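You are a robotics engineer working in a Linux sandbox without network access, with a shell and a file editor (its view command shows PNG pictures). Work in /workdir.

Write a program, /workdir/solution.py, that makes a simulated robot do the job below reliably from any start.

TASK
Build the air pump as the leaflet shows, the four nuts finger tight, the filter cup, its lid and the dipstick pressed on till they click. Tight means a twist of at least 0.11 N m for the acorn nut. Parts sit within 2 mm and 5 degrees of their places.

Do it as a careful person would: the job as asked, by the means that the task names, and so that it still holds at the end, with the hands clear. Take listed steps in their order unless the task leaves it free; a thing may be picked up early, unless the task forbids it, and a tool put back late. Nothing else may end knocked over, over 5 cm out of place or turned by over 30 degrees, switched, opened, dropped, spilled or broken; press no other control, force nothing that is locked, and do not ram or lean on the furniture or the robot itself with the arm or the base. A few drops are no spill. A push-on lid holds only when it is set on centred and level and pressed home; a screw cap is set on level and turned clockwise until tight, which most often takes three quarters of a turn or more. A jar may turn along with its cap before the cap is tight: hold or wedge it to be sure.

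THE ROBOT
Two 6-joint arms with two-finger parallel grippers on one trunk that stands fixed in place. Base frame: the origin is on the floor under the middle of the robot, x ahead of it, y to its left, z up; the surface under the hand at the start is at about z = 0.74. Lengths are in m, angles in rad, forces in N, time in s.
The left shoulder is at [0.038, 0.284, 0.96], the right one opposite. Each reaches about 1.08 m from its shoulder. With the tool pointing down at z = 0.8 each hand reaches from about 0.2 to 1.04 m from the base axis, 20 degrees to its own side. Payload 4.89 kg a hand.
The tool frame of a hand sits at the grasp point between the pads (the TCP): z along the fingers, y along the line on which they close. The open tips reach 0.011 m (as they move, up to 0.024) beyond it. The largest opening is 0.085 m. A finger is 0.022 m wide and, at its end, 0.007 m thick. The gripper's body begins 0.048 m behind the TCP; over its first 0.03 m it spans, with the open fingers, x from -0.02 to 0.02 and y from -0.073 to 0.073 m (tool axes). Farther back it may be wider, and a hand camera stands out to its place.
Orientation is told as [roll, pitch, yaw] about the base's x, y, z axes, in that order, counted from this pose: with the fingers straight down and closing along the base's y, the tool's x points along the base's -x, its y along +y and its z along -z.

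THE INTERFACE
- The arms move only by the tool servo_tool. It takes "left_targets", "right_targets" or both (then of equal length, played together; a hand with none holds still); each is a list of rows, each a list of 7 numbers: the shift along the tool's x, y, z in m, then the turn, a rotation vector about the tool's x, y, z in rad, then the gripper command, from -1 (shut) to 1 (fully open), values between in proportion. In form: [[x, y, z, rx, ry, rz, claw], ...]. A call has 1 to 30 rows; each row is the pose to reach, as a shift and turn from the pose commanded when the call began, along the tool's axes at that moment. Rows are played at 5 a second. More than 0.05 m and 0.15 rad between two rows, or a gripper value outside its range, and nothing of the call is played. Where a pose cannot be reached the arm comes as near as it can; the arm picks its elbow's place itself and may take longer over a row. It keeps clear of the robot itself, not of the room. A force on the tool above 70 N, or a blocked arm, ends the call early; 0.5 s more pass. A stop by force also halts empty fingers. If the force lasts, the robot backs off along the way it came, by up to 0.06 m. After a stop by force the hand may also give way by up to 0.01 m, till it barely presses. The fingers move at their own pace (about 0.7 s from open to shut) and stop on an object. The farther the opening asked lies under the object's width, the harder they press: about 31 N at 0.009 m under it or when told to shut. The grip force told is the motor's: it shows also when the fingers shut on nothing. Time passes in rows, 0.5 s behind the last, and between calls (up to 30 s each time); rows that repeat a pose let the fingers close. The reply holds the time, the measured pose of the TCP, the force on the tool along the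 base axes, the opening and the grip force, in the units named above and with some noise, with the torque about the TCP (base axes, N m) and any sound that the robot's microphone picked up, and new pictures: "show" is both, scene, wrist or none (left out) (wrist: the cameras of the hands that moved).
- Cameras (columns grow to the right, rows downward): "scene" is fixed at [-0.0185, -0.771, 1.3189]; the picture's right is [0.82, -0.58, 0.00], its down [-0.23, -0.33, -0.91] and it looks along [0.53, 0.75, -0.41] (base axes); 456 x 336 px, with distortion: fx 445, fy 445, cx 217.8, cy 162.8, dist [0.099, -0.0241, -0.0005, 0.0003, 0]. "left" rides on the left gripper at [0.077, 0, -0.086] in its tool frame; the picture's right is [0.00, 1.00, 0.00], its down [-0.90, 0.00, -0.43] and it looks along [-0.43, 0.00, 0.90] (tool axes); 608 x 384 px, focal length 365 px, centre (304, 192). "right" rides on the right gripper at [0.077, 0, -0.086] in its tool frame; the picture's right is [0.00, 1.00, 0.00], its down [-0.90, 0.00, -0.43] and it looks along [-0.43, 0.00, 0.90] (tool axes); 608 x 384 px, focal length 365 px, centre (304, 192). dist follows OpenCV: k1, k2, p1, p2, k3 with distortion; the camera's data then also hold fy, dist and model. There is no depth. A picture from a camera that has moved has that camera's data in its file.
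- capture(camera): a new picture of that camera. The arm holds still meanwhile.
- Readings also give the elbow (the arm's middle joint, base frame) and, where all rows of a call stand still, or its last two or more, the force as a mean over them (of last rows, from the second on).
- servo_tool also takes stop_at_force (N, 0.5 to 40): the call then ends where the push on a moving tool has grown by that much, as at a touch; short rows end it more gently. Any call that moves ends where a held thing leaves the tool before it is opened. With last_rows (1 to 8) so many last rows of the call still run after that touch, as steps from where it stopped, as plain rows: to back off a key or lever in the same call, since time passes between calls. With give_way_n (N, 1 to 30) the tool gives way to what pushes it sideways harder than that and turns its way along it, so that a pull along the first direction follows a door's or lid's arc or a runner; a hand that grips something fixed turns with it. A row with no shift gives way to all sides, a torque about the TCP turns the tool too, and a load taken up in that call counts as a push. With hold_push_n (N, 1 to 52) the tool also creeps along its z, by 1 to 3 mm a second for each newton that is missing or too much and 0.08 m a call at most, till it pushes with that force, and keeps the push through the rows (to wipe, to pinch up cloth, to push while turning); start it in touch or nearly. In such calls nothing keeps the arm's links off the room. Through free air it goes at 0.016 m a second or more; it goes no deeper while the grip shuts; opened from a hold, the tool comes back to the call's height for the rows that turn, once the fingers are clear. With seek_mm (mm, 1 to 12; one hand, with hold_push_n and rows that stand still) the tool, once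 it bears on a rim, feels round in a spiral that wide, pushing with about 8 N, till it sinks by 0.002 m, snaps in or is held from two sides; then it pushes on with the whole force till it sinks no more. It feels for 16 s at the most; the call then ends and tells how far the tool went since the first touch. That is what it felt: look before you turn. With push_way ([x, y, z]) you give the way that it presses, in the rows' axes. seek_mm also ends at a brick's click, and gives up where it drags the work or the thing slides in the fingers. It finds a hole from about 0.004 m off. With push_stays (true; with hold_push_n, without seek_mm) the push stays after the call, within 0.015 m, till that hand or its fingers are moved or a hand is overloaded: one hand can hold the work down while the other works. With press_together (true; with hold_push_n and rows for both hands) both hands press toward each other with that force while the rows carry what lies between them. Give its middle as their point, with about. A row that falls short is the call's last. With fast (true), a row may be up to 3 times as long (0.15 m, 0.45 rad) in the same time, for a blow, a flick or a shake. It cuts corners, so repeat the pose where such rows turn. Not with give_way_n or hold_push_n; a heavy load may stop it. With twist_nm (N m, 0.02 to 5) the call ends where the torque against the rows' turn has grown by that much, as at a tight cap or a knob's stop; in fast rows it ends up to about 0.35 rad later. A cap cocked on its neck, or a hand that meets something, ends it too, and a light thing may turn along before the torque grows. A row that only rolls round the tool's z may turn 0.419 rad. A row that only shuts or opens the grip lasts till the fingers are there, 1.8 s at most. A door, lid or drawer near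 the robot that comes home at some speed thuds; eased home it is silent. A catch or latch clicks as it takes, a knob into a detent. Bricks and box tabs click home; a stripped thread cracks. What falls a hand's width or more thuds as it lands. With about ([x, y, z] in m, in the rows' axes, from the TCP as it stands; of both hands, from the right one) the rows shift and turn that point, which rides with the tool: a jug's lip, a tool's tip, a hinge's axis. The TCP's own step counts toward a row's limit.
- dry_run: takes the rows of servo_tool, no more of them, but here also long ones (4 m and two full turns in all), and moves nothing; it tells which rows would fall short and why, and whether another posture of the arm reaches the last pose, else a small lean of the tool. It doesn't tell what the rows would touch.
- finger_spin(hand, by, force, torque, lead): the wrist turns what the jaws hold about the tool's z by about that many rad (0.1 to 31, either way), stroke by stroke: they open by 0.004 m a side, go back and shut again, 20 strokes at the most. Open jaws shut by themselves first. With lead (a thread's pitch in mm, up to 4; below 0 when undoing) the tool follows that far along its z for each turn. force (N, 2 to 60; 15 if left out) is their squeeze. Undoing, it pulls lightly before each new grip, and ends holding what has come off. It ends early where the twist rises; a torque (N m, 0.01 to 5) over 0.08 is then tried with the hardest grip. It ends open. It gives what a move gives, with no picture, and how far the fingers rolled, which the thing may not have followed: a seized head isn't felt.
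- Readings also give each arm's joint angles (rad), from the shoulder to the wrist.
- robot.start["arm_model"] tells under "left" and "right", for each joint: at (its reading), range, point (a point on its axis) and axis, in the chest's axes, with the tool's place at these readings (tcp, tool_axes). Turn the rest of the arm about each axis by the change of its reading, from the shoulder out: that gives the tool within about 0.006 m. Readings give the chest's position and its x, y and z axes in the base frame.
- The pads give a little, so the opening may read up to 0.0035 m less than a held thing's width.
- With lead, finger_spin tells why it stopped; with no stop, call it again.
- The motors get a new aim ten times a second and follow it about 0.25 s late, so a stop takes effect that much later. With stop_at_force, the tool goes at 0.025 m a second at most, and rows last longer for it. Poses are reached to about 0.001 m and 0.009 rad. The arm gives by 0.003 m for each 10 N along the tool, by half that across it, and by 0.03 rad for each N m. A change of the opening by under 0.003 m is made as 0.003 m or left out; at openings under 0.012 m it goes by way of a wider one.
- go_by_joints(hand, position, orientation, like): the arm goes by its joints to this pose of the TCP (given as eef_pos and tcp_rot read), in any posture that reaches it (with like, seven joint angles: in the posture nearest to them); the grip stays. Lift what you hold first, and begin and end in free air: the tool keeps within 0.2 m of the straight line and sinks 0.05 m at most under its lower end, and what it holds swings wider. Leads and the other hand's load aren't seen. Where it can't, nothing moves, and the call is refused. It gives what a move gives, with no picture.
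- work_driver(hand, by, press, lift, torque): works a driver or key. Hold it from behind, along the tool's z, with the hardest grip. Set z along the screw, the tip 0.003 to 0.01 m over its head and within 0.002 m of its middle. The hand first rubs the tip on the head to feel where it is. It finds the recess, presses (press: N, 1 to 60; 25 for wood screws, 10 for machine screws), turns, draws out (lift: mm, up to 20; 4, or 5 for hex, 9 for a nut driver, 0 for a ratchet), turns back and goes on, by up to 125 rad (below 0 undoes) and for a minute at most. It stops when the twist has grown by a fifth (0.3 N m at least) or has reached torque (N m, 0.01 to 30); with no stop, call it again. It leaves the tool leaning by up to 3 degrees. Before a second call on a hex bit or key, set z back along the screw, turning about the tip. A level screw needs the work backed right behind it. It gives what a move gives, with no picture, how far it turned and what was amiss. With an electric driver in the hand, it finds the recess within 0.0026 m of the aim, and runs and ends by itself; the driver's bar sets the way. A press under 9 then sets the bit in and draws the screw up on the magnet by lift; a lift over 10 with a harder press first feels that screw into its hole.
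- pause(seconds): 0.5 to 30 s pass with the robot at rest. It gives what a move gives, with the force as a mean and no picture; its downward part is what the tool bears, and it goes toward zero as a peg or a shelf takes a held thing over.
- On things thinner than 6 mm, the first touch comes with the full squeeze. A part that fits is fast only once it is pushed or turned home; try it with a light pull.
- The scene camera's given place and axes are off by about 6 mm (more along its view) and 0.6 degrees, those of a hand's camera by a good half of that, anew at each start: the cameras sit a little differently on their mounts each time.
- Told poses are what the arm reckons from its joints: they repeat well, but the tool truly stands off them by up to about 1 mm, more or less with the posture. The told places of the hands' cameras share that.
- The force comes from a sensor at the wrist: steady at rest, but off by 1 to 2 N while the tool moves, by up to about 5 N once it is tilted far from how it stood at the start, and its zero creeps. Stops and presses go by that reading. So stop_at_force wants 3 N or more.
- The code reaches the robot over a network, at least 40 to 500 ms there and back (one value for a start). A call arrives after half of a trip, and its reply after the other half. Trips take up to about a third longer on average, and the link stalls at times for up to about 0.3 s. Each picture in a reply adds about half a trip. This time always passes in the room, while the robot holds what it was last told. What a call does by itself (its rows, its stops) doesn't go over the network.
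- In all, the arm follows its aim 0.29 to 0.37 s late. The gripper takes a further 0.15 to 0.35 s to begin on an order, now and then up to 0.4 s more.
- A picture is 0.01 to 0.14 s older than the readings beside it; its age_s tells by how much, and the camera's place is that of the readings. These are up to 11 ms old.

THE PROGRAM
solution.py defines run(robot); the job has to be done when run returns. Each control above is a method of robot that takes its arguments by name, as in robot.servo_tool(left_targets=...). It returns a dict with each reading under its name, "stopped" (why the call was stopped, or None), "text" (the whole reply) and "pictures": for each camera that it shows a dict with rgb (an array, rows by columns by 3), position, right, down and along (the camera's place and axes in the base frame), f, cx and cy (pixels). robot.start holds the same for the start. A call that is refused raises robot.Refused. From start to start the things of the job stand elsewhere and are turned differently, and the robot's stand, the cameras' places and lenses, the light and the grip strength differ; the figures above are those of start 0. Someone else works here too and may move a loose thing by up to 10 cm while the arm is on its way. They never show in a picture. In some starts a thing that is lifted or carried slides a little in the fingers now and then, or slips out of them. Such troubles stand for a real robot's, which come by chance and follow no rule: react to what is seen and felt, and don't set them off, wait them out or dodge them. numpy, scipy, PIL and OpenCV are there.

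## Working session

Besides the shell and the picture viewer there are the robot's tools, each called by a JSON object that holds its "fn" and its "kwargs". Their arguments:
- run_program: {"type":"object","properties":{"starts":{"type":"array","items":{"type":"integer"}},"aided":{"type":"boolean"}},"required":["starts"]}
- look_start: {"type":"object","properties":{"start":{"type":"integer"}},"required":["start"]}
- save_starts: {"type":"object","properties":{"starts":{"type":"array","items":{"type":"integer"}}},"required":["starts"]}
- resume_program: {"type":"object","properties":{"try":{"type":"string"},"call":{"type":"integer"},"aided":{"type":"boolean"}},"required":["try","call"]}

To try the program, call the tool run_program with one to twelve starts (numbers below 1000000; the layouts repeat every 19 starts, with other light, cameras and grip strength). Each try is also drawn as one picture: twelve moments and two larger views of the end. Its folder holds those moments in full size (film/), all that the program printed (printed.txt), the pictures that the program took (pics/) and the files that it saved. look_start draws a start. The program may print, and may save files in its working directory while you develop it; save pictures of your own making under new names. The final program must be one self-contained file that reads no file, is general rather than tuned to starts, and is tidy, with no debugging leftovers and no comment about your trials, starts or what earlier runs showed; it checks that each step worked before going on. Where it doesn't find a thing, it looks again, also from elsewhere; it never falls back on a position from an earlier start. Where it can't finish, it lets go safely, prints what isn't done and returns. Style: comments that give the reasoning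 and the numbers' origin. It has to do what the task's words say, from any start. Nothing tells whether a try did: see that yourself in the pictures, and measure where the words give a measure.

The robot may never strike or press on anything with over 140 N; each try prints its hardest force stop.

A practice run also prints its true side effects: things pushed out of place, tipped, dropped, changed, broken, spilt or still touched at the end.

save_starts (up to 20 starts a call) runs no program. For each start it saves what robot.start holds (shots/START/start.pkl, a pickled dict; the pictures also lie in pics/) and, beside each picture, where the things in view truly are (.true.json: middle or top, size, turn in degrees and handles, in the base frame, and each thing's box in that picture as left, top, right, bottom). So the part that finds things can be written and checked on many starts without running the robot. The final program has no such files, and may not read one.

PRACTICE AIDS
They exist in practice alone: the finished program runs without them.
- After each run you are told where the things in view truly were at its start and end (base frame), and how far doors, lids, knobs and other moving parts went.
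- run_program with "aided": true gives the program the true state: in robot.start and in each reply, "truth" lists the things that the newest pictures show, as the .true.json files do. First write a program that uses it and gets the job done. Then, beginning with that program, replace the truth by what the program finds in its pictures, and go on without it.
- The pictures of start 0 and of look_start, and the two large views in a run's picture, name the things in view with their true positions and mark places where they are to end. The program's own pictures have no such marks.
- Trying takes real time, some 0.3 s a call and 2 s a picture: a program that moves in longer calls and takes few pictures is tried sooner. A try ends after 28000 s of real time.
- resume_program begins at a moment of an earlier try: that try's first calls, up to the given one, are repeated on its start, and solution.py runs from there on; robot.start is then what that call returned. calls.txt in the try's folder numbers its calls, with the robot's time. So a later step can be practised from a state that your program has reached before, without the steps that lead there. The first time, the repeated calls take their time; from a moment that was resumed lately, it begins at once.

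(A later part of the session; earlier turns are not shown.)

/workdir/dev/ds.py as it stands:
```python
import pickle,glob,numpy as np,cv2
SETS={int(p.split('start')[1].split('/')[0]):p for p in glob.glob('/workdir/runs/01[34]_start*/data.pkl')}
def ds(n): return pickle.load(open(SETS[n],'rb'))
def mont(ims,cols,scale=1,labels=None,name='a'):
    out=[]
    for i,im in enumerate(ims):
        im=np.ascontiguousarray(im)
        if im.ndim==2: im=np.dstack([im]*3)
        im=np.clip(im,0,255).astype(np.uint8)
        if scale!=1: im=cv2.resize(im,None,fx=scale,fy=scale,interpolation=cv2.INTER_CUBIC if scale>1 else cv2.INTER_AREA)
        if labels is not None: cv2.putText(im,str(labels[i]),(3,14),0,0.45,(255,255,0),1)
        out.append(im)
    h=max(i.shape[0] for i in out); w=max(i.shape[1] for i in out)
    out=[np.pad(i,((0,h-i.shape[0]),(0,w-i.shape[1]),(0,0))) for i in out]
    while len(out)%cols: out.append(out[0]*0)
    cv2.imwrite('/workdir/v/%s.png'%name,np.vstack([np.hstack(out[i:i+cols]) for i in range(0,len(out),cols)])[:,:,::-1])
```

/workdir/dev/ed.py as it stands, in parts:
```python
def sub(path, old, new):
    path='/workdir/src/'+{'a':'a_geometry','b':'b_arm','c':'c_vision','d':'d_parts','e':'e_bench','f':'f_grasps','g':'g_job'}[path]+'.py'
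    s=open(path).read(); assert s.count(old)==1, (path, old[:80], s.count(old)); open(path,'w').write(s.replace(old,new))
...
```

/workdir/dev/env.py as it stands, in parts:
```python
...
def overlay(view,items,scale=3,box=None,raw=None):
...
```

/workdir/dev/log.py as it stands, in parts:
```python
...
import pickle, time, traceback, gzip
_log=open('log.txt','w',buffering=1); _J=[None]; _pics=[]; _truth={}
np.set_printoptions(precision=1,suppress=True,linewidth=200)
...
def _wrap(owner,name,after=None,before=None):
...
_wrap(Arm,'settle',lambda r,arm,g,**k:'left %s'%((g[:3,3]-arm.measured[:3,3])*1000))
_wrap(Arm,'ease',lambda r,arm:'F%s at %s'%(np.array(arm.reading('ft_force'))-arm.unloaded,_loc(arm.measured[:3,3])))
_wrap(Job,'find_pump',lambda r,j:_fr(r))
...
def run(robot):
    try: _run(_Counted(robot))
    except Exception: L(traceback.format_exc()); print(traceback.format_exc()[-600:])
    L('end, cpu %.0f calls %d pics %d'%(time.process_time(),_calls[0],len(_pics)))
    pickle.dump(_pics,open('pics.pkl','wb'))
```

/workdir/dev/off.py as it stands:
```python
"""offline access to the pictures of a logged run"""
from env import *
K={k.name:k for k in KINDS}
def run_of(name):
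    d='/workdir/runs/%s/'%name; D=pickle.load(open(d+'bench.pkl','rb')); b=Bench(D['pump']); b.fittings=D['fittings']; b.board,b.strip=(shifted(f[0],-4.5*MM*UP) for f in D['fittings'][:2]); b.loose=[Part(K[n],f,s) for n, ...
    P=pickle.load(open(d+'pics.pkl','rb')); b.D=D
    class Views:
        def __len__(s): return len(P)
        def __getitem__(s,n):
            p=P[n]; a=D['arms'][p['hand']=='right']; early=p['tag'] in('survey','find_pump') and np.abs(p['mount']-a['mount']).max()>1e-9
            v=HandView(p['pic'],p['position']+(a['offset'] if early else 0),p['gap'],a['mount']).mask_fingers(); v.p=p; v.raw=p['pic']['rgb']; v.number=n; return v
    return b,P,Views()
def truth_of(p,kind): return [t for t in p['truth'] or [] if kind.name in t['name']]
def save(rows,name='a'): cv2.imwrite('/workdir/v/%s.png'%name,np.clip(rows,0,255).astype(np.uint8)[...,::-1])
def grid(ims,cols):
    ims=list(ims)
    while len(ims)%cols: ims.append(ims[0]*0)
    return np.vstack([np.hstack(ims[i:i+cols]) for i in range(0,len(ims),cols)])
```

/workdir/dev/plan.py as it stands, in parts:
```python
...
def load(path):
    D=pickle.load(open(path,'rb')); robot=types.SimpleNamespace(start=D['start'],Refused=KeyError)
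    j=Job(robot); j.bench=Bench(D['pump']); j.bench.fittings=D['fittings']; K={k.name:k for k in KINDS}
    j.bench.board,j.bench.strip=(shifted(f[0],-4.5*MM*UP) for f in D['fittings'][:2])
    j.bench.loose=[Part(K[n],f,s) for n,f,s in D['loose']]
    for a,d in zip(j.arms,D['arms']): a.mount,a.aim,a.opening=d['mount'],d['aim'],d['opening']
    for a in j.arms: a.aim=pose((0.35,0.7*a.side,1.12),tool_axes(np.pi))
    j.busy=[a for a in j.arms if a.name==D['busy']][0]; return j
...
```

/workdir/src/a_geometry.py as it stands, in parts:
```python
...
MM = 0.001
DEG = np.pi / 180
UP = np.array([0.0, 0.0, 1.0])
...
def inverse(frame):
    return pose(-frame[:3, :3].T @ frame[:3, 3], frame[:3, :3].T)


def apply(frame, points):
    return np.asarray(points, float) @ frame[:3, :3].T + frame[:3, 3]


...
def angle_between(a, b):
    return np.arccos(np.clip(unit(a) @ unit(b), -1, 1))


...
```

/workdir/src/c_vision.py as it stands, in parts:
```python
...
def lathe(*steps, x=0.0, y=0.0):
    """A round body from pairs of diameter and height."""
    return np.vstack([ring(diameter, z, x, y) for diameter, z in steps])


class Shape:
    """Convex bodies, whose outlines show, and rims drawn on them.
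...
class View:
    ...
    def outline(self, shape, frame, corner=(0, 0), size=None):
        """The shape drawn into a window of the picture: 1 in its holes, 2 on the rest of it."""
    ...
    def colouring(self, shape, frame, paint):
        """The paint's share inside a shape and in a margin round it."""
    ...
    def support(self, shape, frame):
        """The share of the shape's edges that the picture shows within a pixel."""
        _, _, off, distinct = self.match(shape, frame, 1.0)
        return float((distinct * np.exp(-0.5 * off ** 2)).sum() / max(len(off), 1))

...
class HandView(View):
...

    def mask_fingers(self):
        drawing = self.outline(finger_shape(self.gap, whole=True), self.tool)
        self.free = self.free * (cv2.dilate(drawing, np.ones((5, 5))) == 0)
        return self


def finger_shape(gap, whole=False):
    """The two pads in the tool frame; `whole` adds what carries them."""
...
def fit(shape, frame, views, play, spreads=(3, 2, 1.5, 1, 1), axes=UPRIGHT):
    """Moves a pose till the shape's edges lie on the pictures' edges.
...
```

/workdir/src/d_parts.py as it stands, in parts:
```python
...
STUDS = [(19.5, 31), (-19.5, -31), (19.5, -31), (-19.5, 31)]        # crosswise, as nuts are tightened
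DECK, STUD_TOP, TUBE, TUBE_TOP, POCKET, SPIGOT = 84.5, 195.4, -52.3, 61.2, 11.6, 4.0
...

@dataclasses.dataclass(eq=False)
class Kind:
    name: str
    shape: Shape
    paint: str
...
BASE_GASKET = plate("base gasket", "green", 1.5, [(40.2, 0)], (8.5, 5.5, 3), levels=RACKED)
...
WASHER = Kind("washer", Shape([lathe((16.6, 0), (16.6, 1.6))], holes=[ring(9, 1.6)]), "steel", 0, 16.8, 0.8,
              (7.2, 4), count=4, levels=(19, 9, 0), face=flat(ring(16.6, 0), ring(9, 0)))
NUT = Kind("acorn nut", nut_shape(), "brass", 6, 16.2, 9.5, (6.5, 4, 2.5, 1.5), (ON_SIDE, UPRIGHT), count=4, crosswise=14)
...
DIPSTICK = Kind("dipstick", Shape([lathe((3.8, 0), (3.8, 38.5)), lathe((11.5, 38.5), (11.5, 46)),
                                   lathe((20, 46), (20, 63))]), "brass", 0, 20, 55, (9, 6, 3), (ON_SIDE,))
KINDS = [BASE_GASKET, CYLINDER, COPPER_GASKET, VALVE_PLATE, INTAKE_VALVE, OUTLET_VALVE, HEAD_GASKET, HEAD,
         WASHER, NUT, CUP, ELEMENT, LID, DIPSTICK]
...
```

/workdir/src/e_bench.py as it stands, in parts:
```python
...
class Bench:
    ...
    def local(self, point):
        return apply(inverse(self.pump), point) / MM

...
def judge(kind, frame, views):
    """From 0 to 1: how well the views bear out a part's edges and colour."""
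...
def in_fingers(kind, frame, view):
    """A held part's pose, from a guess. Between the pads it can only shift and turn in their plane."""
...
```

```bash
cd /workdir && python3 - <<'E'
import re
s=open('dev/log.py').read()
s=s.replace("_J=[None]; _pics=[]; _truth={}","_J=[None]; _truth={}\nclass _Pics:\n    n=0; f=open('pics.pkl','wb')\n    def __len__(s): return s.n\n    def append(s,p): pickle.dump(p,s.f); s.f.flush(); s.n+=1\n_pics=_Pics()")
s=s.replace("    pickle.dump(_pics,open('pics.pkl','wb'))\n","")
s=s.replace("_wrap(Arm,'ease',lambda r,arm:","_wrap(Arm,'ease',lambda r,arm,*a:")
open('dev/log.py','w').write(s)
s=open('dev/off.py').read()
s=s.replace("P=pickle.load(open(d+'pics.pkl','rb')); b.D=D","P=pics_of(d); b.D=D")
s=s.replace("def run_of(name):","def pics_of(d):\n    f=open(d+'pics.pkl','rb'); P=[]\n    while True:\n        try: p=pickle.load(f)\n        except (EOFError,pickle.UnpicklingError): return P\n        P+=p if isinstance(p,list) else [p]\ndef run_of(name):")
open('dev/off.py','w').write(s)
E
df -h /workdir | tail -1; ls runs | wc -l; cd dev; time OMP_NUM_THREADS=1 python3 t35.py 2>&1 | head -70
```

```text
/dev/vda        252G  5.0G   77G   7% /
88
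026_start135 13s found 20 (was 19) missing []
026_start137 12s found 20 (was 20) missing []
   dipstick [ 120. -261.   11.] err [-0.59 -0.72  2.42] tilt 94/90 score 0.77
026_start139 14s found 20 (was 20) missing []
024_start121 13s found 20 (was 20) missing []
026_start133 13s found 20 (was 20) missing []
   dipstick [-137. -137.   11.] err [ 0.01  1.65 -3.12] tilt 80/90 score 0.80
027_start153 12s found 20 (was 20) missing []
   dipstick [-146. -424.   10.] err [ 1.19  0.58 -0.55] tilt 87/90 score 0.74
018_start10 17s found 20 (was 20) missing []
   filter element [ -39. -247.   17.] err [ 1.07 -0.91  2.49] tilt 0/0 score 0.90
   acorn nut [ -61. -192.    7.] err [ 0.59 -1.29  2.01] tilt 90/90 score 0.74
   base gasket [ 44. 201.  26.] err [-2.04  2.06  6.4 ] tilt 0/0 score 0.70
   outlet valve [  84. -275.    9.] err [ 0.76 -1.05  1.84] tilt 0/0 score 0.69
   head gasket [ 39. 315.  27.] err [-2.08  2.55  7.16] tilt 0/0 score 0.66
   copper gasket [-51. 318.  26.] err [-2.5   1.43  6.35] tilt 3/0 score 0.61
   filter cup [ -48. -359.    6.] err [ 1.12 -0.    2.24] tilt 0/0 score 0.61
   acorn nut [102. -39.   7.] err [1.39 0.86 2.01] tilt 90/90 score 0.61
   filter lid [ -33. -123.   18.] err [1.4  0.1  2.49] tilt 0/0 score 0.59
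   finned cylinder [-133.   74.   50.] err [0.34 1.59 1.99] tilt 0/0 score 0.59
   acorn nut [-108. -430.    7.] err [ 1.1  -0.3   2.01] tilt 90/90 score 0.55
   valve plate [-55. 202.  25.] err [0.74 3.85 1.99] tilt 0/0 score 0.50
   intake valve [-148.  150.    9.] err [-0.3   2.43  1.84] tilt 0/0 score 0.49
   washer [  42. -245.   20.] err [0.84 0.23 1.79] tilt 0/0 score 0.98
   washer [  42. -295.   20.] err [ 0.79 -0.17  1.79] tilt 0/0 score 0.94
   washer [  43. -146.   20.] err [ 0.82 -0.92  1.79] tilt 0/0 score 0.93
   washer [  43. -196.   20.] err [ 0.92 -1.13  1.79] tilt 0/0 score 0.78
   acorn nut [-191. -343.    7.] err [ 0.31 -0.41  2.01] tilt 90/90 score 0.51
023_start106 13s found 20 (was 20) missing []
   filter cup [ 53. 103.   6.] err [ 0.34 -0.01  0.6 ] tilt 0/0 score 0.51
018_start12 15s found 20 (was 20) missing []
024_start127 13s found 20 (was 20) missing []
018_start14 12s found 20 (was 20) missing []
   filter cup [  84. -390.    6.] err [-0.18 -0.17  0.52] tilt 0/0 score 0.52
018_start15 15s found 20 (was 20) missing []
   filter cup [-88.  58.   6.] err [ 0.99 -1.66  0.46] tilt 0/0 score 0.54
026_start136 14s found 20 (was 20) missing []
026_start138 13s found 20 (was 19) missing []
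   acorn nut [126.  89.   7.] err [-1.04 -0.17  0.23] tilt 90/90 score 0.54
023_start103 13s found 20 (was 20) missing []
023_start104 12s found 20 (was 19) missing []
   acorn nut [-106. -338.    7.] err [ 2.67 -0.15  0.77] tilt 90/90 score 0.54
   acorn nut [ -20. -264.    9.] err [-1.9   2.78  3.71] tilt 0/90 score 0.53
   washer [  46. -295.   24.] err [ 0.7  -0.08  4.66] tilt 31/0 score 0.71
027_start168 13s found 20 (was 20) missing []
   washer [  46. -245.   21.] err [0.72 0.14 1.82] tilt 12/0 score 0.82
027_start169 14s found 20 (was 20) missing []
023_start113 13s found 20 (was 20) missing []
real	2m15.539s
user	4m17.241s
sys	0m2.562s
```

```bash
cd /workdir && cat dev/t46.py | cut -c1-220; cat dev/env.py | cut -c1-200; grep -n "Mishap\|=====" runs/027_start169/log.txt | cut -c1-150 | head -70
```

```text
from off import *
import re
def pairs(r):
    b,P,V=run_of(r); L=open('/workdir/runs/%s/log.txt'%r).read().split('\n'); ups={}
    for l in L:
        m=re.search(r'update #(\d+) \[(.*?)\] yaw(\S+) tilt(\S+) score',l)
        if m: ups[int(m[1])]=(np.array(m[2].split(),float),float(m[3]),float(m[4]))
    for n,p in enumerate(P):
        if p['tag']=='take' and n-1 in ups and p['seat'][0]=='acorn nut' and ups[n-1][2]>45:
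            v0,v1=V[n-1],V[n]; xyz,yaw,_=ups[n-1]
            f=pose(b.spot(*xyz),turn(z=yaw*DEG)@ON_SIDE)
            a=fitted(NUT,f,[v0],0,False); c=fitted(NUT,v1.slide(NUT.shape,a.frame,8),[v1],0,False); c=fitted(NUT,shifted(c.frame,(c.waist-v1.eye)*(a.waist[2]-c.waist[2])/(c.waist-v1.eye)[2]),[v1],0,False)
            d=fitted(NUT,a.frame,[v0,v1]); ax=a.frame[:3,:3]
            print(r[-3:],n,p['hand'][0],'slant %2.0f/%2.0f'%tuple(angle_between(v.eye-a.waist,UP)/DEG for v in (v0,v1)),'s0 %.2f s1 %.2f'%(a.score,c.score),'view1-view0 along %.1f across %.1f'%((c.waist-a.waist)@ax[:,2]/
for r in sys.argv[1:]: pairs(r)
import sys,glob,time,pickle; sys.path.insert(0,'/workdir/dev')
from ds import *
for _p in sorted(glob.glob('/workdir/src/*.py')): exec(compile(open(_p).read(),_p,'exec'))
np.set_printoptions(precision=2,suppress=True,linewidth=160)
def overlay(view,items,scale=3,box=None,raw=None):
    im=np.clip(view.rgb if raw is None else raw,0,255).astype(np.uint8)
    px=[view.pixels(s.edges(view,f,2.5)[0]) for s,f in items]
    if box is None:
        a=np.vstack(px); lo=np.maximum(a.min(0)-10,0).astype(int); hi=np.minimum(a.max(0)+10,(608,384)).astype(int)
    elif box=='all': lo,hi=np.array([0,0]),np.array([608,384])
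    else:
        c=np.vstack(px).mean(0); lo=np.clip(c-box/2,0,(608-box,384-box)).astype(int); hi=lo+box
    im=cv2.resize(im[lo[1]:hi[1],lo[0]:hi[0]],None,fx=scale,fy=scale,interpolation=cv2.INTER_CUBIC)
    for p in px:
        for u,v in (p-lo+0.5)*scale-0.5: cv2.circle(im,(int(round(u*8)),int(round(v*8))),8,(255,0,255),-1,cv2.LINE_AA,3)
    return im
def score(shape,sights,sig=1.0):
    a=b=0
    for v,f in sights:
        _,_,off,dis=v.match(shape,f,max(sig,1.0),3.0); a+=(dis*np.exp(-.5*(off/sig)**2)).sum(); b+=len(off)
    return a/b
def tune(build,par,sights,step,sig,keys=None):
    for k in keys or list(par):
        s=lambda d: score(build({**par,k:par[k]+d}),sights,sig)
        a,b,c=s(-step),s(0),s(step)
        d=np.clip(0.5*(c-a)/max(2*b-a-c,1e-9),-1.5,1.5)*step
        par[k]=round(par[k]+d,2)
    return par
def views(n,pred=lambda d:True):
    cal=pickle.load(open('/workdir/dev/cal.pkl','rb')); D=ds(n); out=[]
    for d in D['data']:
        if pred(d) and (n,d['hand']) in cal:
            f,m=cal[n,d['hand']]; v=HandView(d['pic'],d['tool'][:3,3],d['gap'],m).mask_fingers(); v.hand=d['hand']; v.raw=d['pic']['rgb']; v.d=d; v.pump=f; v.n=n; v.off=f[:3,3]-D['origin']; out.append
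    return out
def crop(v,p,r,size=200):
    c=v.pixels(p); k=v.focal/np.linalg.norm(np.array(p)-v.eye)*r
    M=np.array([[2*k/size,0,c[0]-k],[0,2*k/size,c[1]-k]]); return cv2.warpAffine(v.raw,M,(size,size),flags=cv2.INTER_CUBIC|cv2.WARP_INVERSE_MAP)
3:  109.4 ===== base gasket calls 40
22:  211.9   ! confirm Mishap the base gasket is not on its seat
30:  260.9 ===== finned cylinder calls 99
45:  301.7 ===== copper gasket calls 116
61:  352.1 ===== valve plate calls 135
76:  399.1 ===== intake valve calls 155
93:  450.5 ===== outlet valve calls 177
108:  497.0 ===== head gasket calls 197
123:  546.2 ===== cylinder head calls 214
127:  563.9   ! update Mishap the cylinder head is not where it was
146:  655.8 ===== washer calls 248
161:  697.8 ===== washer calls 265
176:  742.4 ===== washer calls 284
191:  797.7 ===== washer calls 307
206:  836.7 ===== acorn nut calls 324
248: 1116.6 ===== acorn nut calls 381
290: 1384.3 ===== acorn nut calls 434
332: 1648.3 ===== acorn nut calls 487
374: 1903.5 ===== filter cup calls 539
393: 1957.2 ===== filter element calls 569
409: 2002.1 ===== filter lid calls 591
428: 2049.6 ===== dipstick calls 618
493: 2291.5   ! bring Mishap the right hand was stopped: stopped in row 20 (right hand): the held thing left the tool; the commanded pose is now the m
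```

```bash
cd /workdir && sed -n '4,29p;124,133p' runs/027_start169/log.txt | cut -c1-190; echo ...; sed -n '429,540p' runs/027_start169/log.txt | grep -v "settle\|grip ask" | cut -c1-190
```

```text
  109.4 choose right  straight=True cost 2.2 open 70 pick [ 39.6 197.2  32.8] side-90 lean0 place [  0.    0.  120.3] side-90 lean0 
  119.7 update #17 [ 39.3 197.6  21. ] yaw-0 tilt0.0 score 0.90 err[-0.1  0.4 -0.1] tilt0 [2.1s]
  119.7 choose right  straight=True cost 2.2 open 70 pick [ 39.3 197.6  32.8] side-90 lean0 place [  0.    0.  120.3] side-90 lean0 
  131.6 update #18 [ 39.1 197.5  21. ] yaw-0 tilt0.0 score 0.84 err[-0.4  0.3 -0.1] tilt0 
  133.2 settle left [-0.2  0.1  0. ] 
  135.0 feel False by 12.2 -> [ 39.1 198.   33.2] F[-0.1  0.5 -0.3] 
  136.9 grip ask 48.0 gap 58.0 force 26 
  146.0 bring at [ -0.    0.4 214.7] side-90 lean0 [2.0s]
  147.8 in_fingers #19 moved(tool) [-0.2 -0.   0. ] rot [-0.1 -0.2 -0.1] support 0.73 (was 0.70) err[-0.3  0.1 -0.3] tilt0 
  152.9 settle left [-0.5  0.  -0.4] 
  154.6 feel True by 95.8 -> [  0.6   0.6 206.9] F[ 0.4  0.3 -1.2] 
  160.5 feel False by 87.6 -> [  0.    0.6 118.9] F[-0.4  0.7  0.2] 
  160.5 lower True lacking -1.9 goal over seat 24.0 
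  162.1 grip ask 65.0 gap 65.7 force 0 
  183.0 seen_on #22 False seat:err[ 0.2 -0.2 -0.6] tilt0 [1.6s]
  190.8 feel False by 0.5 -> [ -0.2   3.6 179.3] F[ 0.1 -0.7  0.1] 
  192.0 tamp done 
  211.9 seen_on #25 False seat:err[ 0.2 -0.2 -0.6] tilt0 [1.8s]
  211.9   ! confirm Mishap the base gasket is not on its seat
  223.1 ease F[ 1.7  0.9 -1.6] at [-74.   -2.7 246.5] 
  224.7 grip ask 49.6 gap 49.7 force 0 
  225.9 recover ok 
  225.9 trace from [ 0.   0.  84.5]
  249.1 seen_on #28 off [0.2 0.2 0.8] tilt 0.9 seat:err[ 0.2 -0.2 -0.6] tilt0 [1.9s]
  249.1 trace True [1.9s]
  260.9 seen_on #30 off [0.3 0.  1.2] tilt 1.5 seat:err[ 0.2 -0.2 -0.6] tilt0 
  546.2 choose right  straight=True cost 0.8 open 70 pick [-163.5  324.1   25.6] side-74 lean0 place [  0.    0.  183.1] side90 lean0 
  553.4 update #56 [-164.2  324.5    0. ] yaw-165 tilt0.0 score 0.89 err[-0.6 -0.4  0.8] tilt0 [3.5s]
  553.4 choose right  straight=True cost 0.8 open 70 pick [-164.2  324.5   25.6] side-75 lean0 place [  0.    0.  183.1] side90 lean0 
  563.9   ! update Mishap the cylinder head is not where it was
  570.2 ease F[-0.8 -0.3 -0. ] at [-164.3  324.3   72.7] 
  571.8 grip ask 76.9 gap 77.6 force 0 
  573.1 recover ok 
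  593.5 recognise #[58] cylinder head [-176.5  258.2    0. ] yaw-168 tilt0.0 0.92 err[ 0.5 -0.5  0.8] tilt0 [2.9s]
  593.5 choose left  straight=True cost 0.6 open 70 pick [-176.5  258.2   25.6] side-78 lean0 place [  0.    0.  183.1] side90 lean0 
  601.3 update #59 [-176.3  258.4    0. ] yaw-168 tilt0.0 score 0.86 err[ 0.7 -0.4  0.8] tilt0 [3.3s]
...
 2049.6 choose right  straight=False cost 1.0 open 32 pick [-107.1 -132.9   28.3] side-111 lean0 place [ -95.  -135.    28.3] side-45 lean0 [1.2s]
 2055.4 update #131 [-126.7 -184.2   10. ] yaw-21 tilt90.0 score 0.79 truth - 
 2055.4 choose right  straight=False cost 1.0 open 32 pick [-107.1 -132.8   28.3] side-111 lean0 place [-110.  -135.    28.3] side-45 lean0 [1.1s]
 2060.7 update #132 [-126.9 -184.4   10. ] yaw-21 tilt90.0 score 0.71 truth - 
 2066.1 feel False by 19.0 -> [-106.9 -132.3   28.6] F[0.9 0.8 0.8] 
 2074.1 in_fingers #133 moved(tool) [-1.  -0.2  1.7] rot [-0.   1.8 -0.1] support 0.60 (was 0.41) truth - 
 2078.6 feel True by 20.0 -> [-109.7 -135.7   28.8] F[0.5 1.2 1.3] 
 2081.2 put_down [ -71.  -173.8   10. ] yaw45 tilt90.0 
 2081.2 choose right  straight=True cost 6.0 open 32 pick [-119.4 -125.6   26.9] side135 lean45 place [-68.6   4.4  83.5] side-15 lean45 
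 2084.8 update #134 [ -69.5 -173.    10. ] yaw45 tilt90.0 score 0.74 truth - 
 2084.8 choose right  straight=True cost 6.0 open 32 pick [-118.1 -125.    26.9] side135 lean45 place [-68.6   4.4  83.5] side-15 lean45 
 2096.5 update #135 [ -69.5 -173.    10. ] yaw45 tilt90.0 score 0.63 truth - 
 2100.9 feel False by 18.7 -> [-117.9 -124.6   27.6] F[ 3.4 -2.4 -0.1] 
 2117.5 bring at [-69.2   4.5 136.7] side-15 lean45 [1.9s]
 2118.8 in_fingers #136 moved(tool) [ 1.1  0.2 -1.5] rot [ 0.  -1.6  0.1] support 0.49 (was 0.33) truth - 
 2121.6 feel True by 54.8 -> [-69.7   4.6 129. ] F[ 5.1 -1.1 -0.9] 
 2122.9 feel True by 49.2 -> [-69.8   4.6 129. ] F[ 4.8 -1.5 -1. ] 
 2140.4 play {'hold_push_n': 10, 'seek_mm': 3} F[ 1.4 -3.2  7.5] at [-67.6   5.7 125.6] right joints allow a turn about the tool's z of: [5.411, -0.698] | the right tool went since the first
 2148.8 ease F[-0.1  0.5  0.3] at [-68.    6.1 125.7] 
 2148.8 lower False lacking 44.4 goal over seat 0.0 
 2151.4 bring at [-69.1   4.6 134.3] side-15 lean47 
 2152.8 in_fingers #137 moved(tool) [-0.4  0.1 -0.7] rot [ 0.  -1.7  0. ] support 0.47 (was 0.20) truth - 
 2155.7 feel True by 54.5 -> [-68.    4.5 125.2] F[ 5.  -1.2 -1.2] 
 2157.0 feel True by 46.0 -> [-68.2   4.5 125.2] F[ 4.8 -1.  -1.1] 
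 2174.5 play {'hold_push_n': 10, 'seek_mm': 3} F[5.2 0.4 5.5] at [-69.6   4.6 122.6] right joints allow a turn about the tool's z of: [5.236, -0.698] | the right tool went since the first to
 2184.7 ease F[ 0.4 -0.3  0.3] at [-70.1   4.2 122.7] 
 2184.7 lower False lacking 42.0 goal over seat 0.0 
 2187.3 bring at [-68.7   4.6 133.7] side-15 lean48 
 2188.6 in_fingers #138 moved(tool) [0.1 0.  0.1] rot [ 0.  -0.1  0. ] support 0.34 (was 0.33) truth - 
 2194.9 feel True by 54.1 -> [-68.5   5.6 122.9] F[ 5.5 -1.  -0.7] 
 2196.2 feel True by 43.8 -> [-68.5   5.8 122.9] F[ 5.1 -1.1 -1.3] 
 2213.7 play {'hold_push_n': 10, 'seek_mm': 3} F[ 4.6 -3.9  6.3] at [-69.9   6.3 120.4] right joints allow a turn about the tool's z of: [5.236, -0.698] | the right tool went since the first
 2222.1 ease F[-0.5 -0.4  0.2] at [-71.4   6.7 120.6] 
 2222.1 lower False lacking 40.0 goal over seat 0.0 
 2224.5 ease F[-0.3  0.   0.1] at [-68.8   4.2 133.2] 
 2239.3 in_fingers #139 moved(tool) [-0.2 -0.2  4.6] rot [-0.1  4.2 -0.1] support 0.67 (was 0.37) truth - 
 2243.2 feel True by 20.0 -> [-119.1 -123.4   28.3] F[ 3.3 -1.8  0.1] 
 2245.8 put_down [ -69.5 -173.    10. ] yaw45 tilt90.0 
 2245.8 recover ok 
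 2245.8 choose right  straight=True cost 6.2 open 32 pick [-118.  -124.9   26.9] side135 lean45 place [-68.6  -4.4  83.5] side15 lean45 
 2251.2 update #140 [ -76.3 -166.2    5.6] yaw45 tilt87.2 score 0.84 truth - 
 2251.2 choose right  straight=True cost 6.4 open 32 pick [-123.9 -121.2   27.4] side-50 lean42 place [-70.3  -4.8  81.8] side-165 lean45 
 2262.8 ease F[-4.   3.8  2.2] at [ -95.5 -162.9   83.6] 
 2265.6 recover ok 
 2265.6 choose right  straight=True cost 6.9 open 32 pick [-123.9 -121.2   27.4] side130 lean42 place [-70.3  -4.8  81.8] side15 lean45 
 2268.7 update #141 [ -76.2 -166.6    6.4] yaw45 tilt88.0 score 0.81 truth - 
 2268.7 choose right  straight=True cost 6.7 open 32 pick [-122.8 -120.    27.3] side136 lean43 place [-70.3  -4.8  81.8] side15 lean45 
 2274.2 update #142 [ -76.3 -166.3   10. ] yaw45 tilt90.0 score 0.66 truth - 
 2277.4 feel False by 18.7 -> [-123.3 -119.3   29. ] F[ 3.4 -2.1 -0.1] 
 2291.5 note right stopped=stopped in row 20 (right hand): the held thing left the tool; the commanded pose is now the measured one heard=thud rolled=None at [-25.  -95.7 344.8] gap 9.2 
 2291.5   ! bring Mishap the right hand was stopped: stopped in row 20 (right hand): the held thing left the tool; the commanded pose is now the measured one
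 2293.3 ease F[-0.5  1.6  0.1] at [-24.9 -95.7 344.8] 
 2295.9 recover ok 
 2295.9 trace from [-24.9 -95.7 344.8]
 2306.6 recognise #[143, 144] dipstick [-157.1 -231.3   10. ] yaw-29 tilt90.0 0.64 truth - 
 2306.6 trace False 
 2306.6 choose right  straight=False cost 1.0 open 32 pick [-130.6 -183.1   28.3] side-119 lean0 place [-110.  -135.    28.3] side-45 lean0 [1.0s]
 2311.5 update #145 [-156.9 -231.5   10. ] yaw-29 tilt90.0 score 0.81 truth - 
 2311.5 choose right  straight=False cost 1.0 open 32 pick [-130.5 -183.3   28.3] side-119 lean0 place [-110.  -135.    28.3] side-45 lean0 [1.1s]
 2317.5 update #146 [-156.9 -231.6   10. ] yaw-29 tilt90.0 score 0.73 truth - 
 2324.1 feel False by 19.0 -> [-130.8 -183.3   28.4] F[0.6 1.3 1.3] 
 2331.2 in_fingers #147 moved(tool) [-0.6 -0.2  0.9] rot [-0.   0.9 -0.1] support 0.60 (was 0.43) truth - 
 2337.9 feel True by 20.0 -> [-109.  -135.3   28.3] F[0.3 1.1 1.9] 
 2340.5 put_down [ -71.  -173.8   10. ] yaw45 tilt90.0 
 2340.5 choose right  straight=True cost 6.2 open 32 pick [-119.4 -125.6   26.9] side135 lean45 place [-68.6  -4.4  83.5] side15 lean45 
 2344.2 update #148 [ -70.6 -173.8   10. ] yaw45 tilt90.0 score 0.74 truth - 
 2344.2 choose right  straight=True cost 6.2 open 32 pick [-119.2 -125.8   26.9] side135 lean45 place [-68.6  -4.4  83.5] side15 lean45 
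 2356.9 update #149 [ -70.6 -173.9   10. ] yaw45 tilt90.0 score 0.63 truth - 
 2361.2 feel False by 18.7 -> [-118.8 -125.1   27.2] F[ 2.9 -1.8 -0.3] 
 2381.8 bring at [-68.9  -4.4 136.8] side15 lean45 [3.2s]
 2383.1 in_fingers #150 moved(tool) [ 0.1 -0.1  0.1] rot [-0.  -0.1 -0. ] support 0.47 (was 0.45) truth - 
 2387.9 feel True by 54.9 -> [-69.2  -4.4  92.2] F[ 4.1  0.1 -1.5] 
 2389.5 feel True by 9.9 -> [-69.3  -4.5  92.1] F[ 4.3 -0.2 -1.2] 
 2392.4 note right stopped=stopped in row 6 (right hand): it sank and bears again, or is held from two sides; the commanded pose is now the measured one heard=None rolled=None at [-71.   -4.
 2392.4 play {'hold_push_n': 10, 'seek_mm': 3} F[ 3.9 -0.4  1.3] at [-71.   -4.9  86.6] right joints allow a turn about the tool's z of: [5.934, 0.0] | the right tool went since the first to
 2398.5 ease F[0.8 0.2 0.8] at [-71.   -4.8  86.7] 
 2398.5 lower True lacking 3.2 goal over seat 0.0 
 2400.6 note right stopped=None heard=snap rolled=None at [-70.5  -4.6  84.5] gap 19.6 
 2400.6 play {'hold_push_n': 14} F[ 3.5 -1.6 14.6] at [-70.5  -4.6  84.5] right joints allow a turn about the tool's z of: [5.934, 0.0] | heard: snap 
 2410.1 ease F[0.6 0.3 2.6] at [-70.3  -4.6  84.8] 
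 2418.5 seen_on #151 off [-0.2  0.  -1.8] tilt 0.7 seat:truth - 
 2427.1 end, cpu 279 calls 790 pics 152
```

```bash
cd /workdir/dev && cat > t49.py <<'E'
from off import *
b,P,V=run_of('027_start169')
ims=[]
for n in (133,136,137,138,139,150):
    v=V[n]; name,tool,rough=v.p['held']; f0=v.tool@inverse(tool); f=in_fingers(DIPSTICK,f0,v)
    ims.append(overlay(v,[(DIPSTICK.shape,f)],2,box=230,raw=v.raw))
save(grid(ims,3))
E
python3 t49.py
```

```text
(no output)
```

View /workdir/v/a.png

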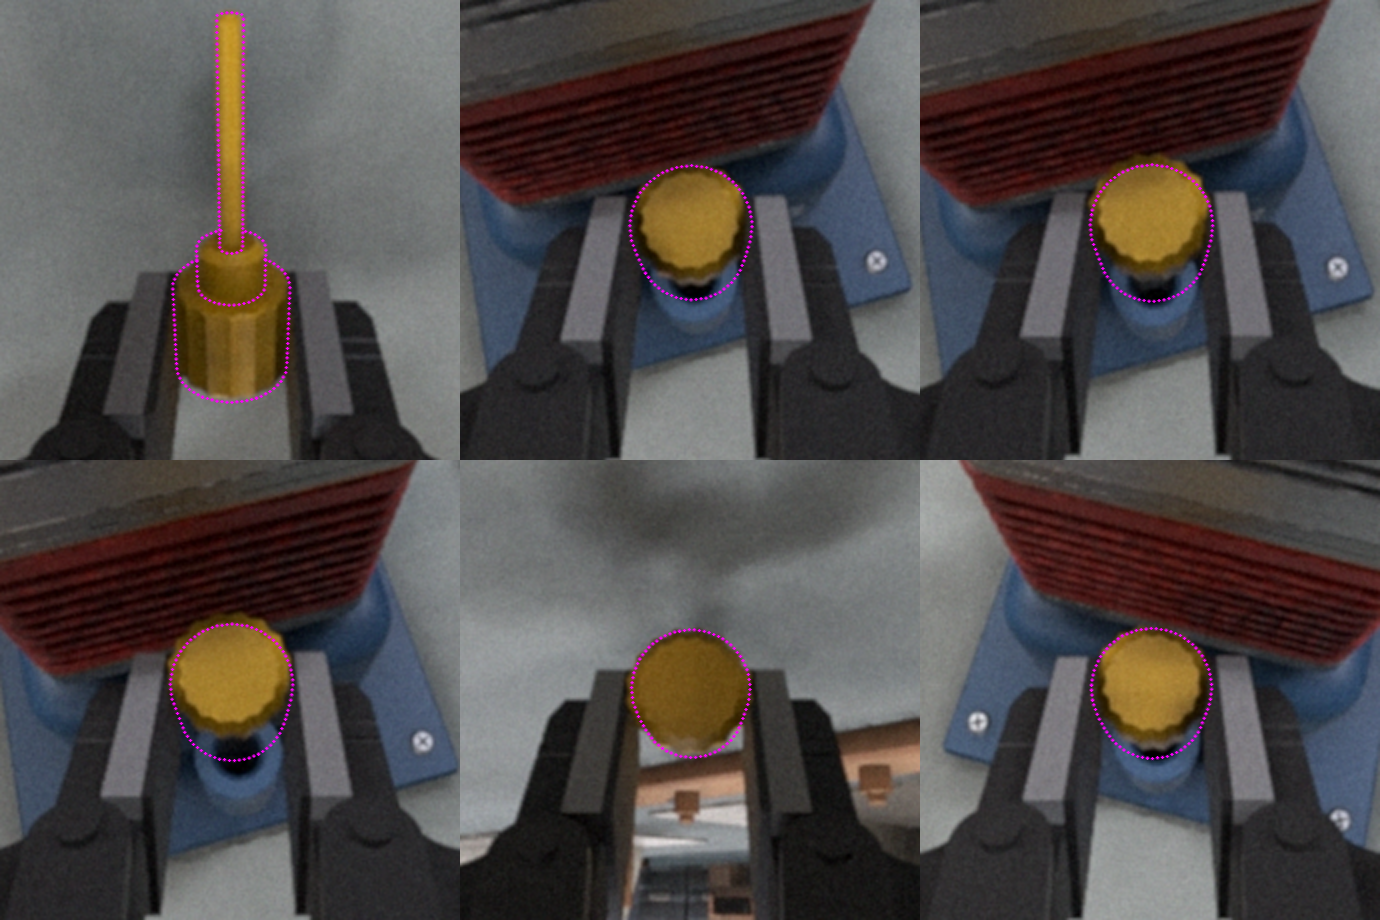

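```bash
cd /workdir/dev && cat > t50.py <<'E'
from off import *
b,P,V=run_of('027_start169')
ims=[]; kind=BASE_GASKET
for ns in ((20,),(20,21),(20,21,22),(23,),(26,27,28),(29,30)):
    vs=[V[n] for n in ns]; seat=vs[0].p['seat'][1]
    frame = fit(kind.shape, seat, vs, (0.001, 0.001, 0.002, 0.02, 0.02, 0.01)); off=inverse(seat)@frame
    print(ns,off[:3,3]*1000,angle_between(off[:3,2],UP)/DEG,judge(kind,frame,vs),[(round(v.support(kind.shape,frame),2),np.round(v.colouring(kind.shape,frame,kind.paint),2)) for v in vs])
    ims.append(overlay(vs[-1],[(kind.shape,frame)],2,box=230,raw=vs[-1].raw))
save(grid(ims,3))
E
python3 t50.py
```

```text
(20,) [ 0.47 -0.61  1.29] 0.47332980114268886 0.3207027316093445 [(0.4, array([0.61, 0.01]))]
(20, 21) [0.29 0.01 0.43] 2.026118599891032 0.329697895811616 [(0.38, array([0.61, 0.01])), (0.35, array([0.76, 0.06]))]
(20, 21, 22) [-0.02  0.34  0.03] 2.647150660709787 0.3446164310965963 [(0.33, array([0.63, 0.01])), (0.36, array([0.76, 0.06])), (0.44, array([0.67, 0.02]))]
(23,) [ 0.61 -0.51  1.5 ] 0.6805885520741278 0.3156440258026123 [(0.39, array([0.61, 0.01]))]
(26, 27, 28) [0.19 0.21 0.82] 0.8506932000735806 0.35488636912716826 [(0.37, array([0.62, 0.01])), (0.37, array([0.76, 0.07])), (0.39, array([0.74, 0.02]))]
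(29, 30) [0.27 0.05 1.25] 1.4728899776737308 0.35098874169408656 [(0.37, array([0.61, 0.01])), (0.4, array([0.77, 0.06]))]
```

View /workdir/v/a.png

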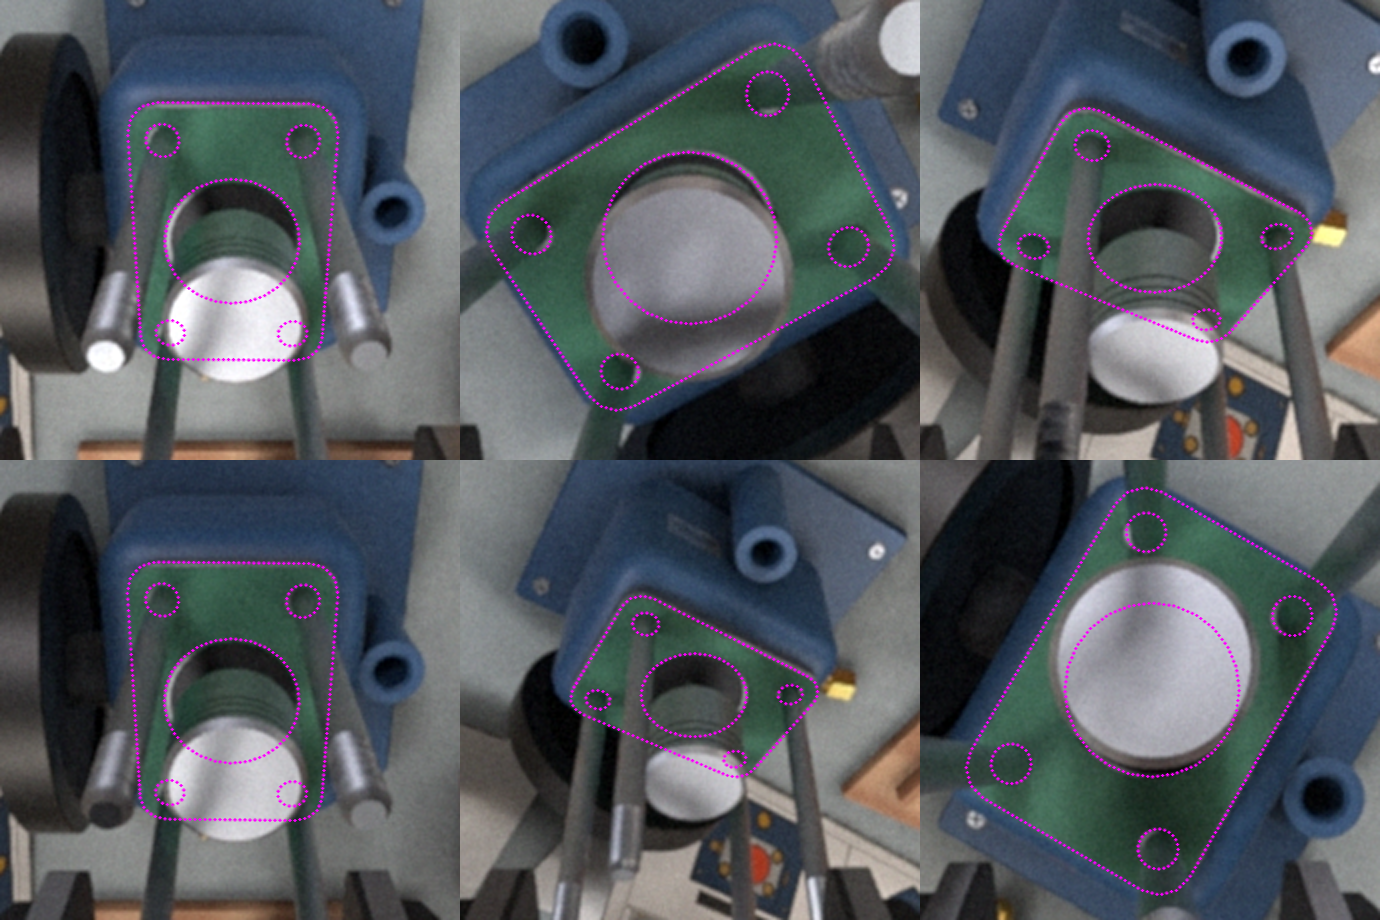

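```bash
cd /workdir/dev && cat ed.py && python3 - <<'E'
from ed import *
sub('c','''    def mask_fingers(self):
        drawing = self.outline(finger_shape(self.gap, whole=True), self.tool)
        self.free = self.free * (cv2.dilate(drawing, np.ones((5, 5))) == 0)
        return self
''','''    def mask(self, shape, frame):
        """Leaves out what lies behind a shape."""
        self.free = self.free * (cv2.dilate(self.outline(shape, frame), np.ones((5, 5))) == 0)
        return self

    def mask_fingers(self):
        return self.mask(finger_shape(self.gap, whole=True), self.tool)
''')
sub('d','''

@dataclasses.dataclass(eq=False)
class Kind:''','''

def pump_above(height):
    """What there is of the studs and the piston above a height in mm."""
    posts = [(7.7, STUD_TOP, x, y) for x, y in STUDS] + [(36, 134.8, 0, 0)]
    return Shape([lathe((size, height), (size, top), x=x, y=y) for size, top, x, y in posts if top > height])


@dataclasses.dataclass(eq=False)
class Kind:''')
E
cat > t51.py <<'E'
"""seen_on: scores of parts on their seats, and of the next part before it is there"""
from off import *
import collections
def test(b,kind,seat,vs,masked):
    top=b.local(apply(seat,kind.shape.corners))[:,2].max()
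    if masked and kind is not DIPSTICK:
        for v in vs: v.mask(pump_above(top),b.pump)
    frame = fit(kind.shape, seat, vs, (0.001, 0.001, 0.002, 0.02, 0.02, 0.3 if kind is NUT else 0.01)); off=inverse(seat)@frame
    ok=np.hypot(*off[:2, 3]) < 2 * MM and abs(off[2, 3]) < 3 * MM and angle_between(off[:3, 2], UP) < 4 * DEG
    return judge(kind,frame,vs),ok
def one(r):
    b,P,V=run_of(r); S=[]; out=[]
    for n,p in enumerate(P):
        if p['seat'] and (not S or not np.allclose(S[-1][1],p['seat'][1]) or S[-1][0]!=p['seat'][0]): S.append([*p['seat'],[]])
        if p['tag']=='seen_on': S[-1][2].append(n)
    for (name,seat,ns),nxt in zip(S,S[1:]):
        if ns:
            for m in (0,1):
                out.append((name,m,'pos',r,ns[-1],*test(b,K[name],seat,[V[ns[-1]]],m)))
                out.append((nxt[0],m,'neg',r,ns[-1],*test(b,K[nxt[0]],nxt[1],[V[ns[-1]]],m)))
    return out
if __name__=='__main__':
    from multiprocessing import Pool
    R=[p.split('/')[3] for p in sorted(glob.glob('/workdir/runs/02[37]*/pics.pkl'))]
    with Pool(2) as p: A=[x for o in p.imap(one,R) for x in o]
    for k in KINDS:
        print('%-16s'%k.name,end='')
        for m in (0,1):
            pos=sorted(x[5] for x in A if x[:3]==(k.name,m,'pos')); neg=sorted(x[5]*x[6] for x in A if x[:3]==(k.name,m,'neg'))
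            print(' | pos n%2d %s med %.2f bad %d neg %s'%(len(pos),np.array(pos[:2]),np.median(pos),sum(not x[6] for x in A if x[:3]==(k.name,m,'pos')),np.array(neg[-2:])),end='')
        print()
E
OMP_NUM_THREADS=1 python3 t51.py
```

```text
def sub(path, old, new):
    path='/workdir/src/'+{'a':'a_geometry','b':'b_arm','c':'c_vision','d':'d_parts','e':'e_bench','f':'f_grasps','g':'g_job'}[path]+'.py'
    s=open(path).read(); assert s.count(old)==1, (path, old[:80], s.count(old)); open(path,'w').write(s.replace(old,new))
def between(path, start, end, new):
    path='/workdir/src/'+{'a':'a_geometry','b':'b_arm','c':'c_vision','d':'d_parts','e':'e_bench','f':'f_grasps','g':'g_job'}[path]+'.py'
    s=open(path).read(); assert s.count(start)==1,(start,s.count(start)); i=s.index(start); j=s.index(end,i) if end else len(s); open(path,'w').write(s[:i]+new+s[j:])multiprocessing.pool.RemoteTraceback: 
"""
Traceback (most recent call last):
  File "/workdir/dev/t51.py", line 20, in one
    out.append((nxt[0],m,'neg',r,ns[-1],*test(b,K[nxt[0]],nxt[1],[V[ns[-1]]],m)))
                                         ~~~~^^^^^^^^^^^^^^^^^^^^^^^^^^^^^^^^^^
  File "/workdir/dev/t51.py", line 7, in test
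    for v in vs: v.mask(pump_above(top),b.pump)
                        ~~~~~~~~~~^^^^^
  File "/workdir/src/d_parts.py", line 20, in pump_above
    return Shape([lathe((size, height), (size, top), x=x, y=y) for size, top, x, y in posts if top > height])
  File "/workdir/src/c_vision.py", line 41, in __init__
    self.corners = np.vstack(self.bodies + self.rims)
                   ~~~~~~~~~^^^^^^^^^^^^^^^^^^^^^^^^^
ValueError: need at least one array to concatenate
"""

The above exception was the direct cause of the following exception:

Traceback (most recent call last):
  File "/workdir/dev/t51.py", line 25, in <module>
    with Pool(2) as p: A=[x for o in p.imap(one,R) for x in o]
                                     ~~~~~~^^^^^^^
ValueError: need at least one array to concatenate
```

```bash
cd /workdir/dev && python3 - <<'E'
from ed import *
sub('d','''    return Shape([lathe((size, height), (size, top), x=x, y=y) for size, top, x, y in posts if top > height])''','''    return [Shape([lathe((size, height), (size, top), x=x, y=y)]) for size, top, x, y in posts if top > height]''')
E
sed -i 's/for v in vs: v.mask(pump_above(top),b.pump)/[v.mask(s,b.pump) for v in vs for s in pump_above(top)]/' t51.py; OMP_NUM_THREADS=1 python3 t51.py
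```

```text
base gasket      | pos n15 [0.37 0.38] med 0.41 bad 0 neg [] | pos n15 [0.6  0.62] med 0.67 bad 0 neg []
finned cylinder  | pos n15 [0.67 0.69] med 0.72 bad 0 neg [0. 0.] | pos n15 [0.79 0.81] med 0.85 bad 0 neg [0. 0.]
copper gasket    | pos n15 [0.58 0.67] med 0.73 bad 0 neg [0.   0.01] | pos n15 [0.76 0.77] med 0.85 bad 0 neg [0.01 0.01]
valve plate      | pos n15 [0.63 0.64] med 0.72 bad 0 neg [0.15 0.17] | pos n15 [0.71 0.72] med 0.80 bad 0 neg [0.14 0.15]
intake valve     | pos n15 [0.66 0.68] med 0.76 bad 0 neg [0. 0.] | pos n15 [0.66 0.68] med 0.76 bad 0 neg [0. 0.]
outlet valve     | pos n15 [0.7  0.72] med 0.75 bad 0 neg [0. 0.] | pos n15 [0.7  0.72] med 0.75 bad 0 neg [0. 0.]
head gasket      | pos n15 [0.57 0.6 ] med 0.68 bad 0 neg [0.17 0.21] | pos n15 [0.64 0.66] med 0.76 bad 0 neg [0.2  0.24]
cylinder head    | pos n14 [0.71 0.72] med 0.79 bad 0 neg [0.16 0.16] | pos n14 [0.74 0.77] med 0.85 bad 0 neg [0.16 0.16]
washer           | pos n46 [0.5  0.53] med 0.67 bad 0 neg [0.46 0.47] | pos n46 [0.58 0.64] med 0.74 bad 0 neg [0.47 0.51]
acorn nut        | pos n28 [0.39 0.48] med 0.55 bad 0 neg [0. 0.] | pos n28 [0.39 0.48] med 0.55 bad 0 neg [0. 0.]
filter cup       | pos n 7 [0.59 0.62] med 0.67 bad 0 neg [0.   0.01] | pos n 7 [0.59 0.62] med 0.67 bad 0 neg [0.   0.01]
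filter element   | pos n 7 [0.68 0.69] med 0.71 bad 0 neg [0.01 0.02] | pos n 7 [0.68 0.69] med 0.71 bad 0 neg [0.01 0.02]
filter lid       | pos n 7 [0.73 0.74] med 0.79 bad 0 neg [0. 0.] | pos n 7 [0.73 0.74] med 0.79 bad 0 neg [0. 0.]
dipstick         | pos n 0 [] med nan bad 0 neg [0.04 0.04] | pos n 0 [] med nan bad 0 neg [0.04 0.04]
numpy/_core/fromnumeric.py:3860: RuntimeWarning: Mean of empty slice.
  return _methods._mean(a, axis=axis, dtype=dtype,
numpy/_core/_methods.py:144: RuntimeWarning: invalid value encountered in scalar divide
  ret = ret.dtype.type(ret / rcount)
```

```bash
cd /workdir/dev && cat > t52.py <<'E'
from t51 import *
OUT=Shape(WASHER.shape.bodies and [WASHER.shape.bodies[0]/MM])
def test(b,seat,vs):
    [v.mask(s,b.pump) for v in vs for s in pump_above(185.1)]
    frame = fit(WASHER.shape, seat, vs, (0.001, 0.001, 0.002, 0.02, 0.02, 0.01)); off=inverse(seat)@frame
    ok=np.hypot(*off[:2, 3]) < 2 * MM and abs(off[2, 3]) < 3 * MM and angle_between(off[:3, 2], UP) < 4 * DEG
    return judge(WASHER,frame,vs),np.mean([v.support(OUT,frame) for v in vs]),ok,overlay(vs[0],[(OUT,frame)],3,box=60,raw=vs[0].raw)
def one(r):
    b,P,V=run_of(r); out=[]; W=[]
    for n,p in enumerate(P):
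        if p['seat'] and p['seat'][0]=='washer' and not any(np.allclose(w,p['seat'][1]) for w in W): W.append(p['seat'][1])
    for n,p in enumerate(P):
        if p['tag']=='seen_on' and p['seat'][0] in('washer','cylinder head'):
            k=[i for i,w in enumerate(W) if np.allclose(w,p['seat'][1])]; k=k[0] if k else -1
            for i,w in enumerate(W):
                if i>=k: out.append((i==k,r,n,*test(b,w,[V[n]])))
    return out
if __name__=='__main__':
    from multiprocessing import Pool
    R=[p.split('/')[3] for p in sorted(glob.glob('/workdir/runs/02[37]*/pics.pkl'))]
    with Pool(2) as p: A=[x for o in p.imap(one,R) for x in o]
    pos=sorted([x for x in A if x[0]],key=lambda x:x[4]); neg=sorted([x for x in A if not x[0]],key=lambda x:-x[4]*x[5])
    print(len(pos),[(x[1][-3:],x[2],round(x[3],2),round(x[4],2)) for x in pos[:7]]); print(len(neg),[(x[1][-3:],x[2],round(x[3],2),round(x[4],2)) for x in neg[:7]])
    save(grid([x[6] for x in pos[:7]+neg[:7]],7))
E
OMP_NUM_THREADS=1 python3 t52.py
```

```text
46 [('169', 78, 0.58, np.float64(0.58)), ('113', 65, 0.66, np.float64(0.66)), ('106', 62, 0.67, np.float64(0.67)), ('168', 53, 0.67, np.float64(0.67)), ('103', 55, 0.68, np.float64(0.68)), ('100', 52, 0.64, np.float64(0.68)), ('113', 61, 0.68, np.float64(0.68))]
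124 [('t98', 52, 0.51, np.float64(0.53)), ('108', 58, 0.43, np.float64(0.5)), ('t96', 56, 0.45, np.float64(0.5)), ('103', 55, 0.47, np.float64(0.5)), ('111', 59, 0.47, np.float64(0.48)), ('168', 57, 0.43, np.float64(0.48)), ('104', 54, 0.44, np.float64(0.47))]
```

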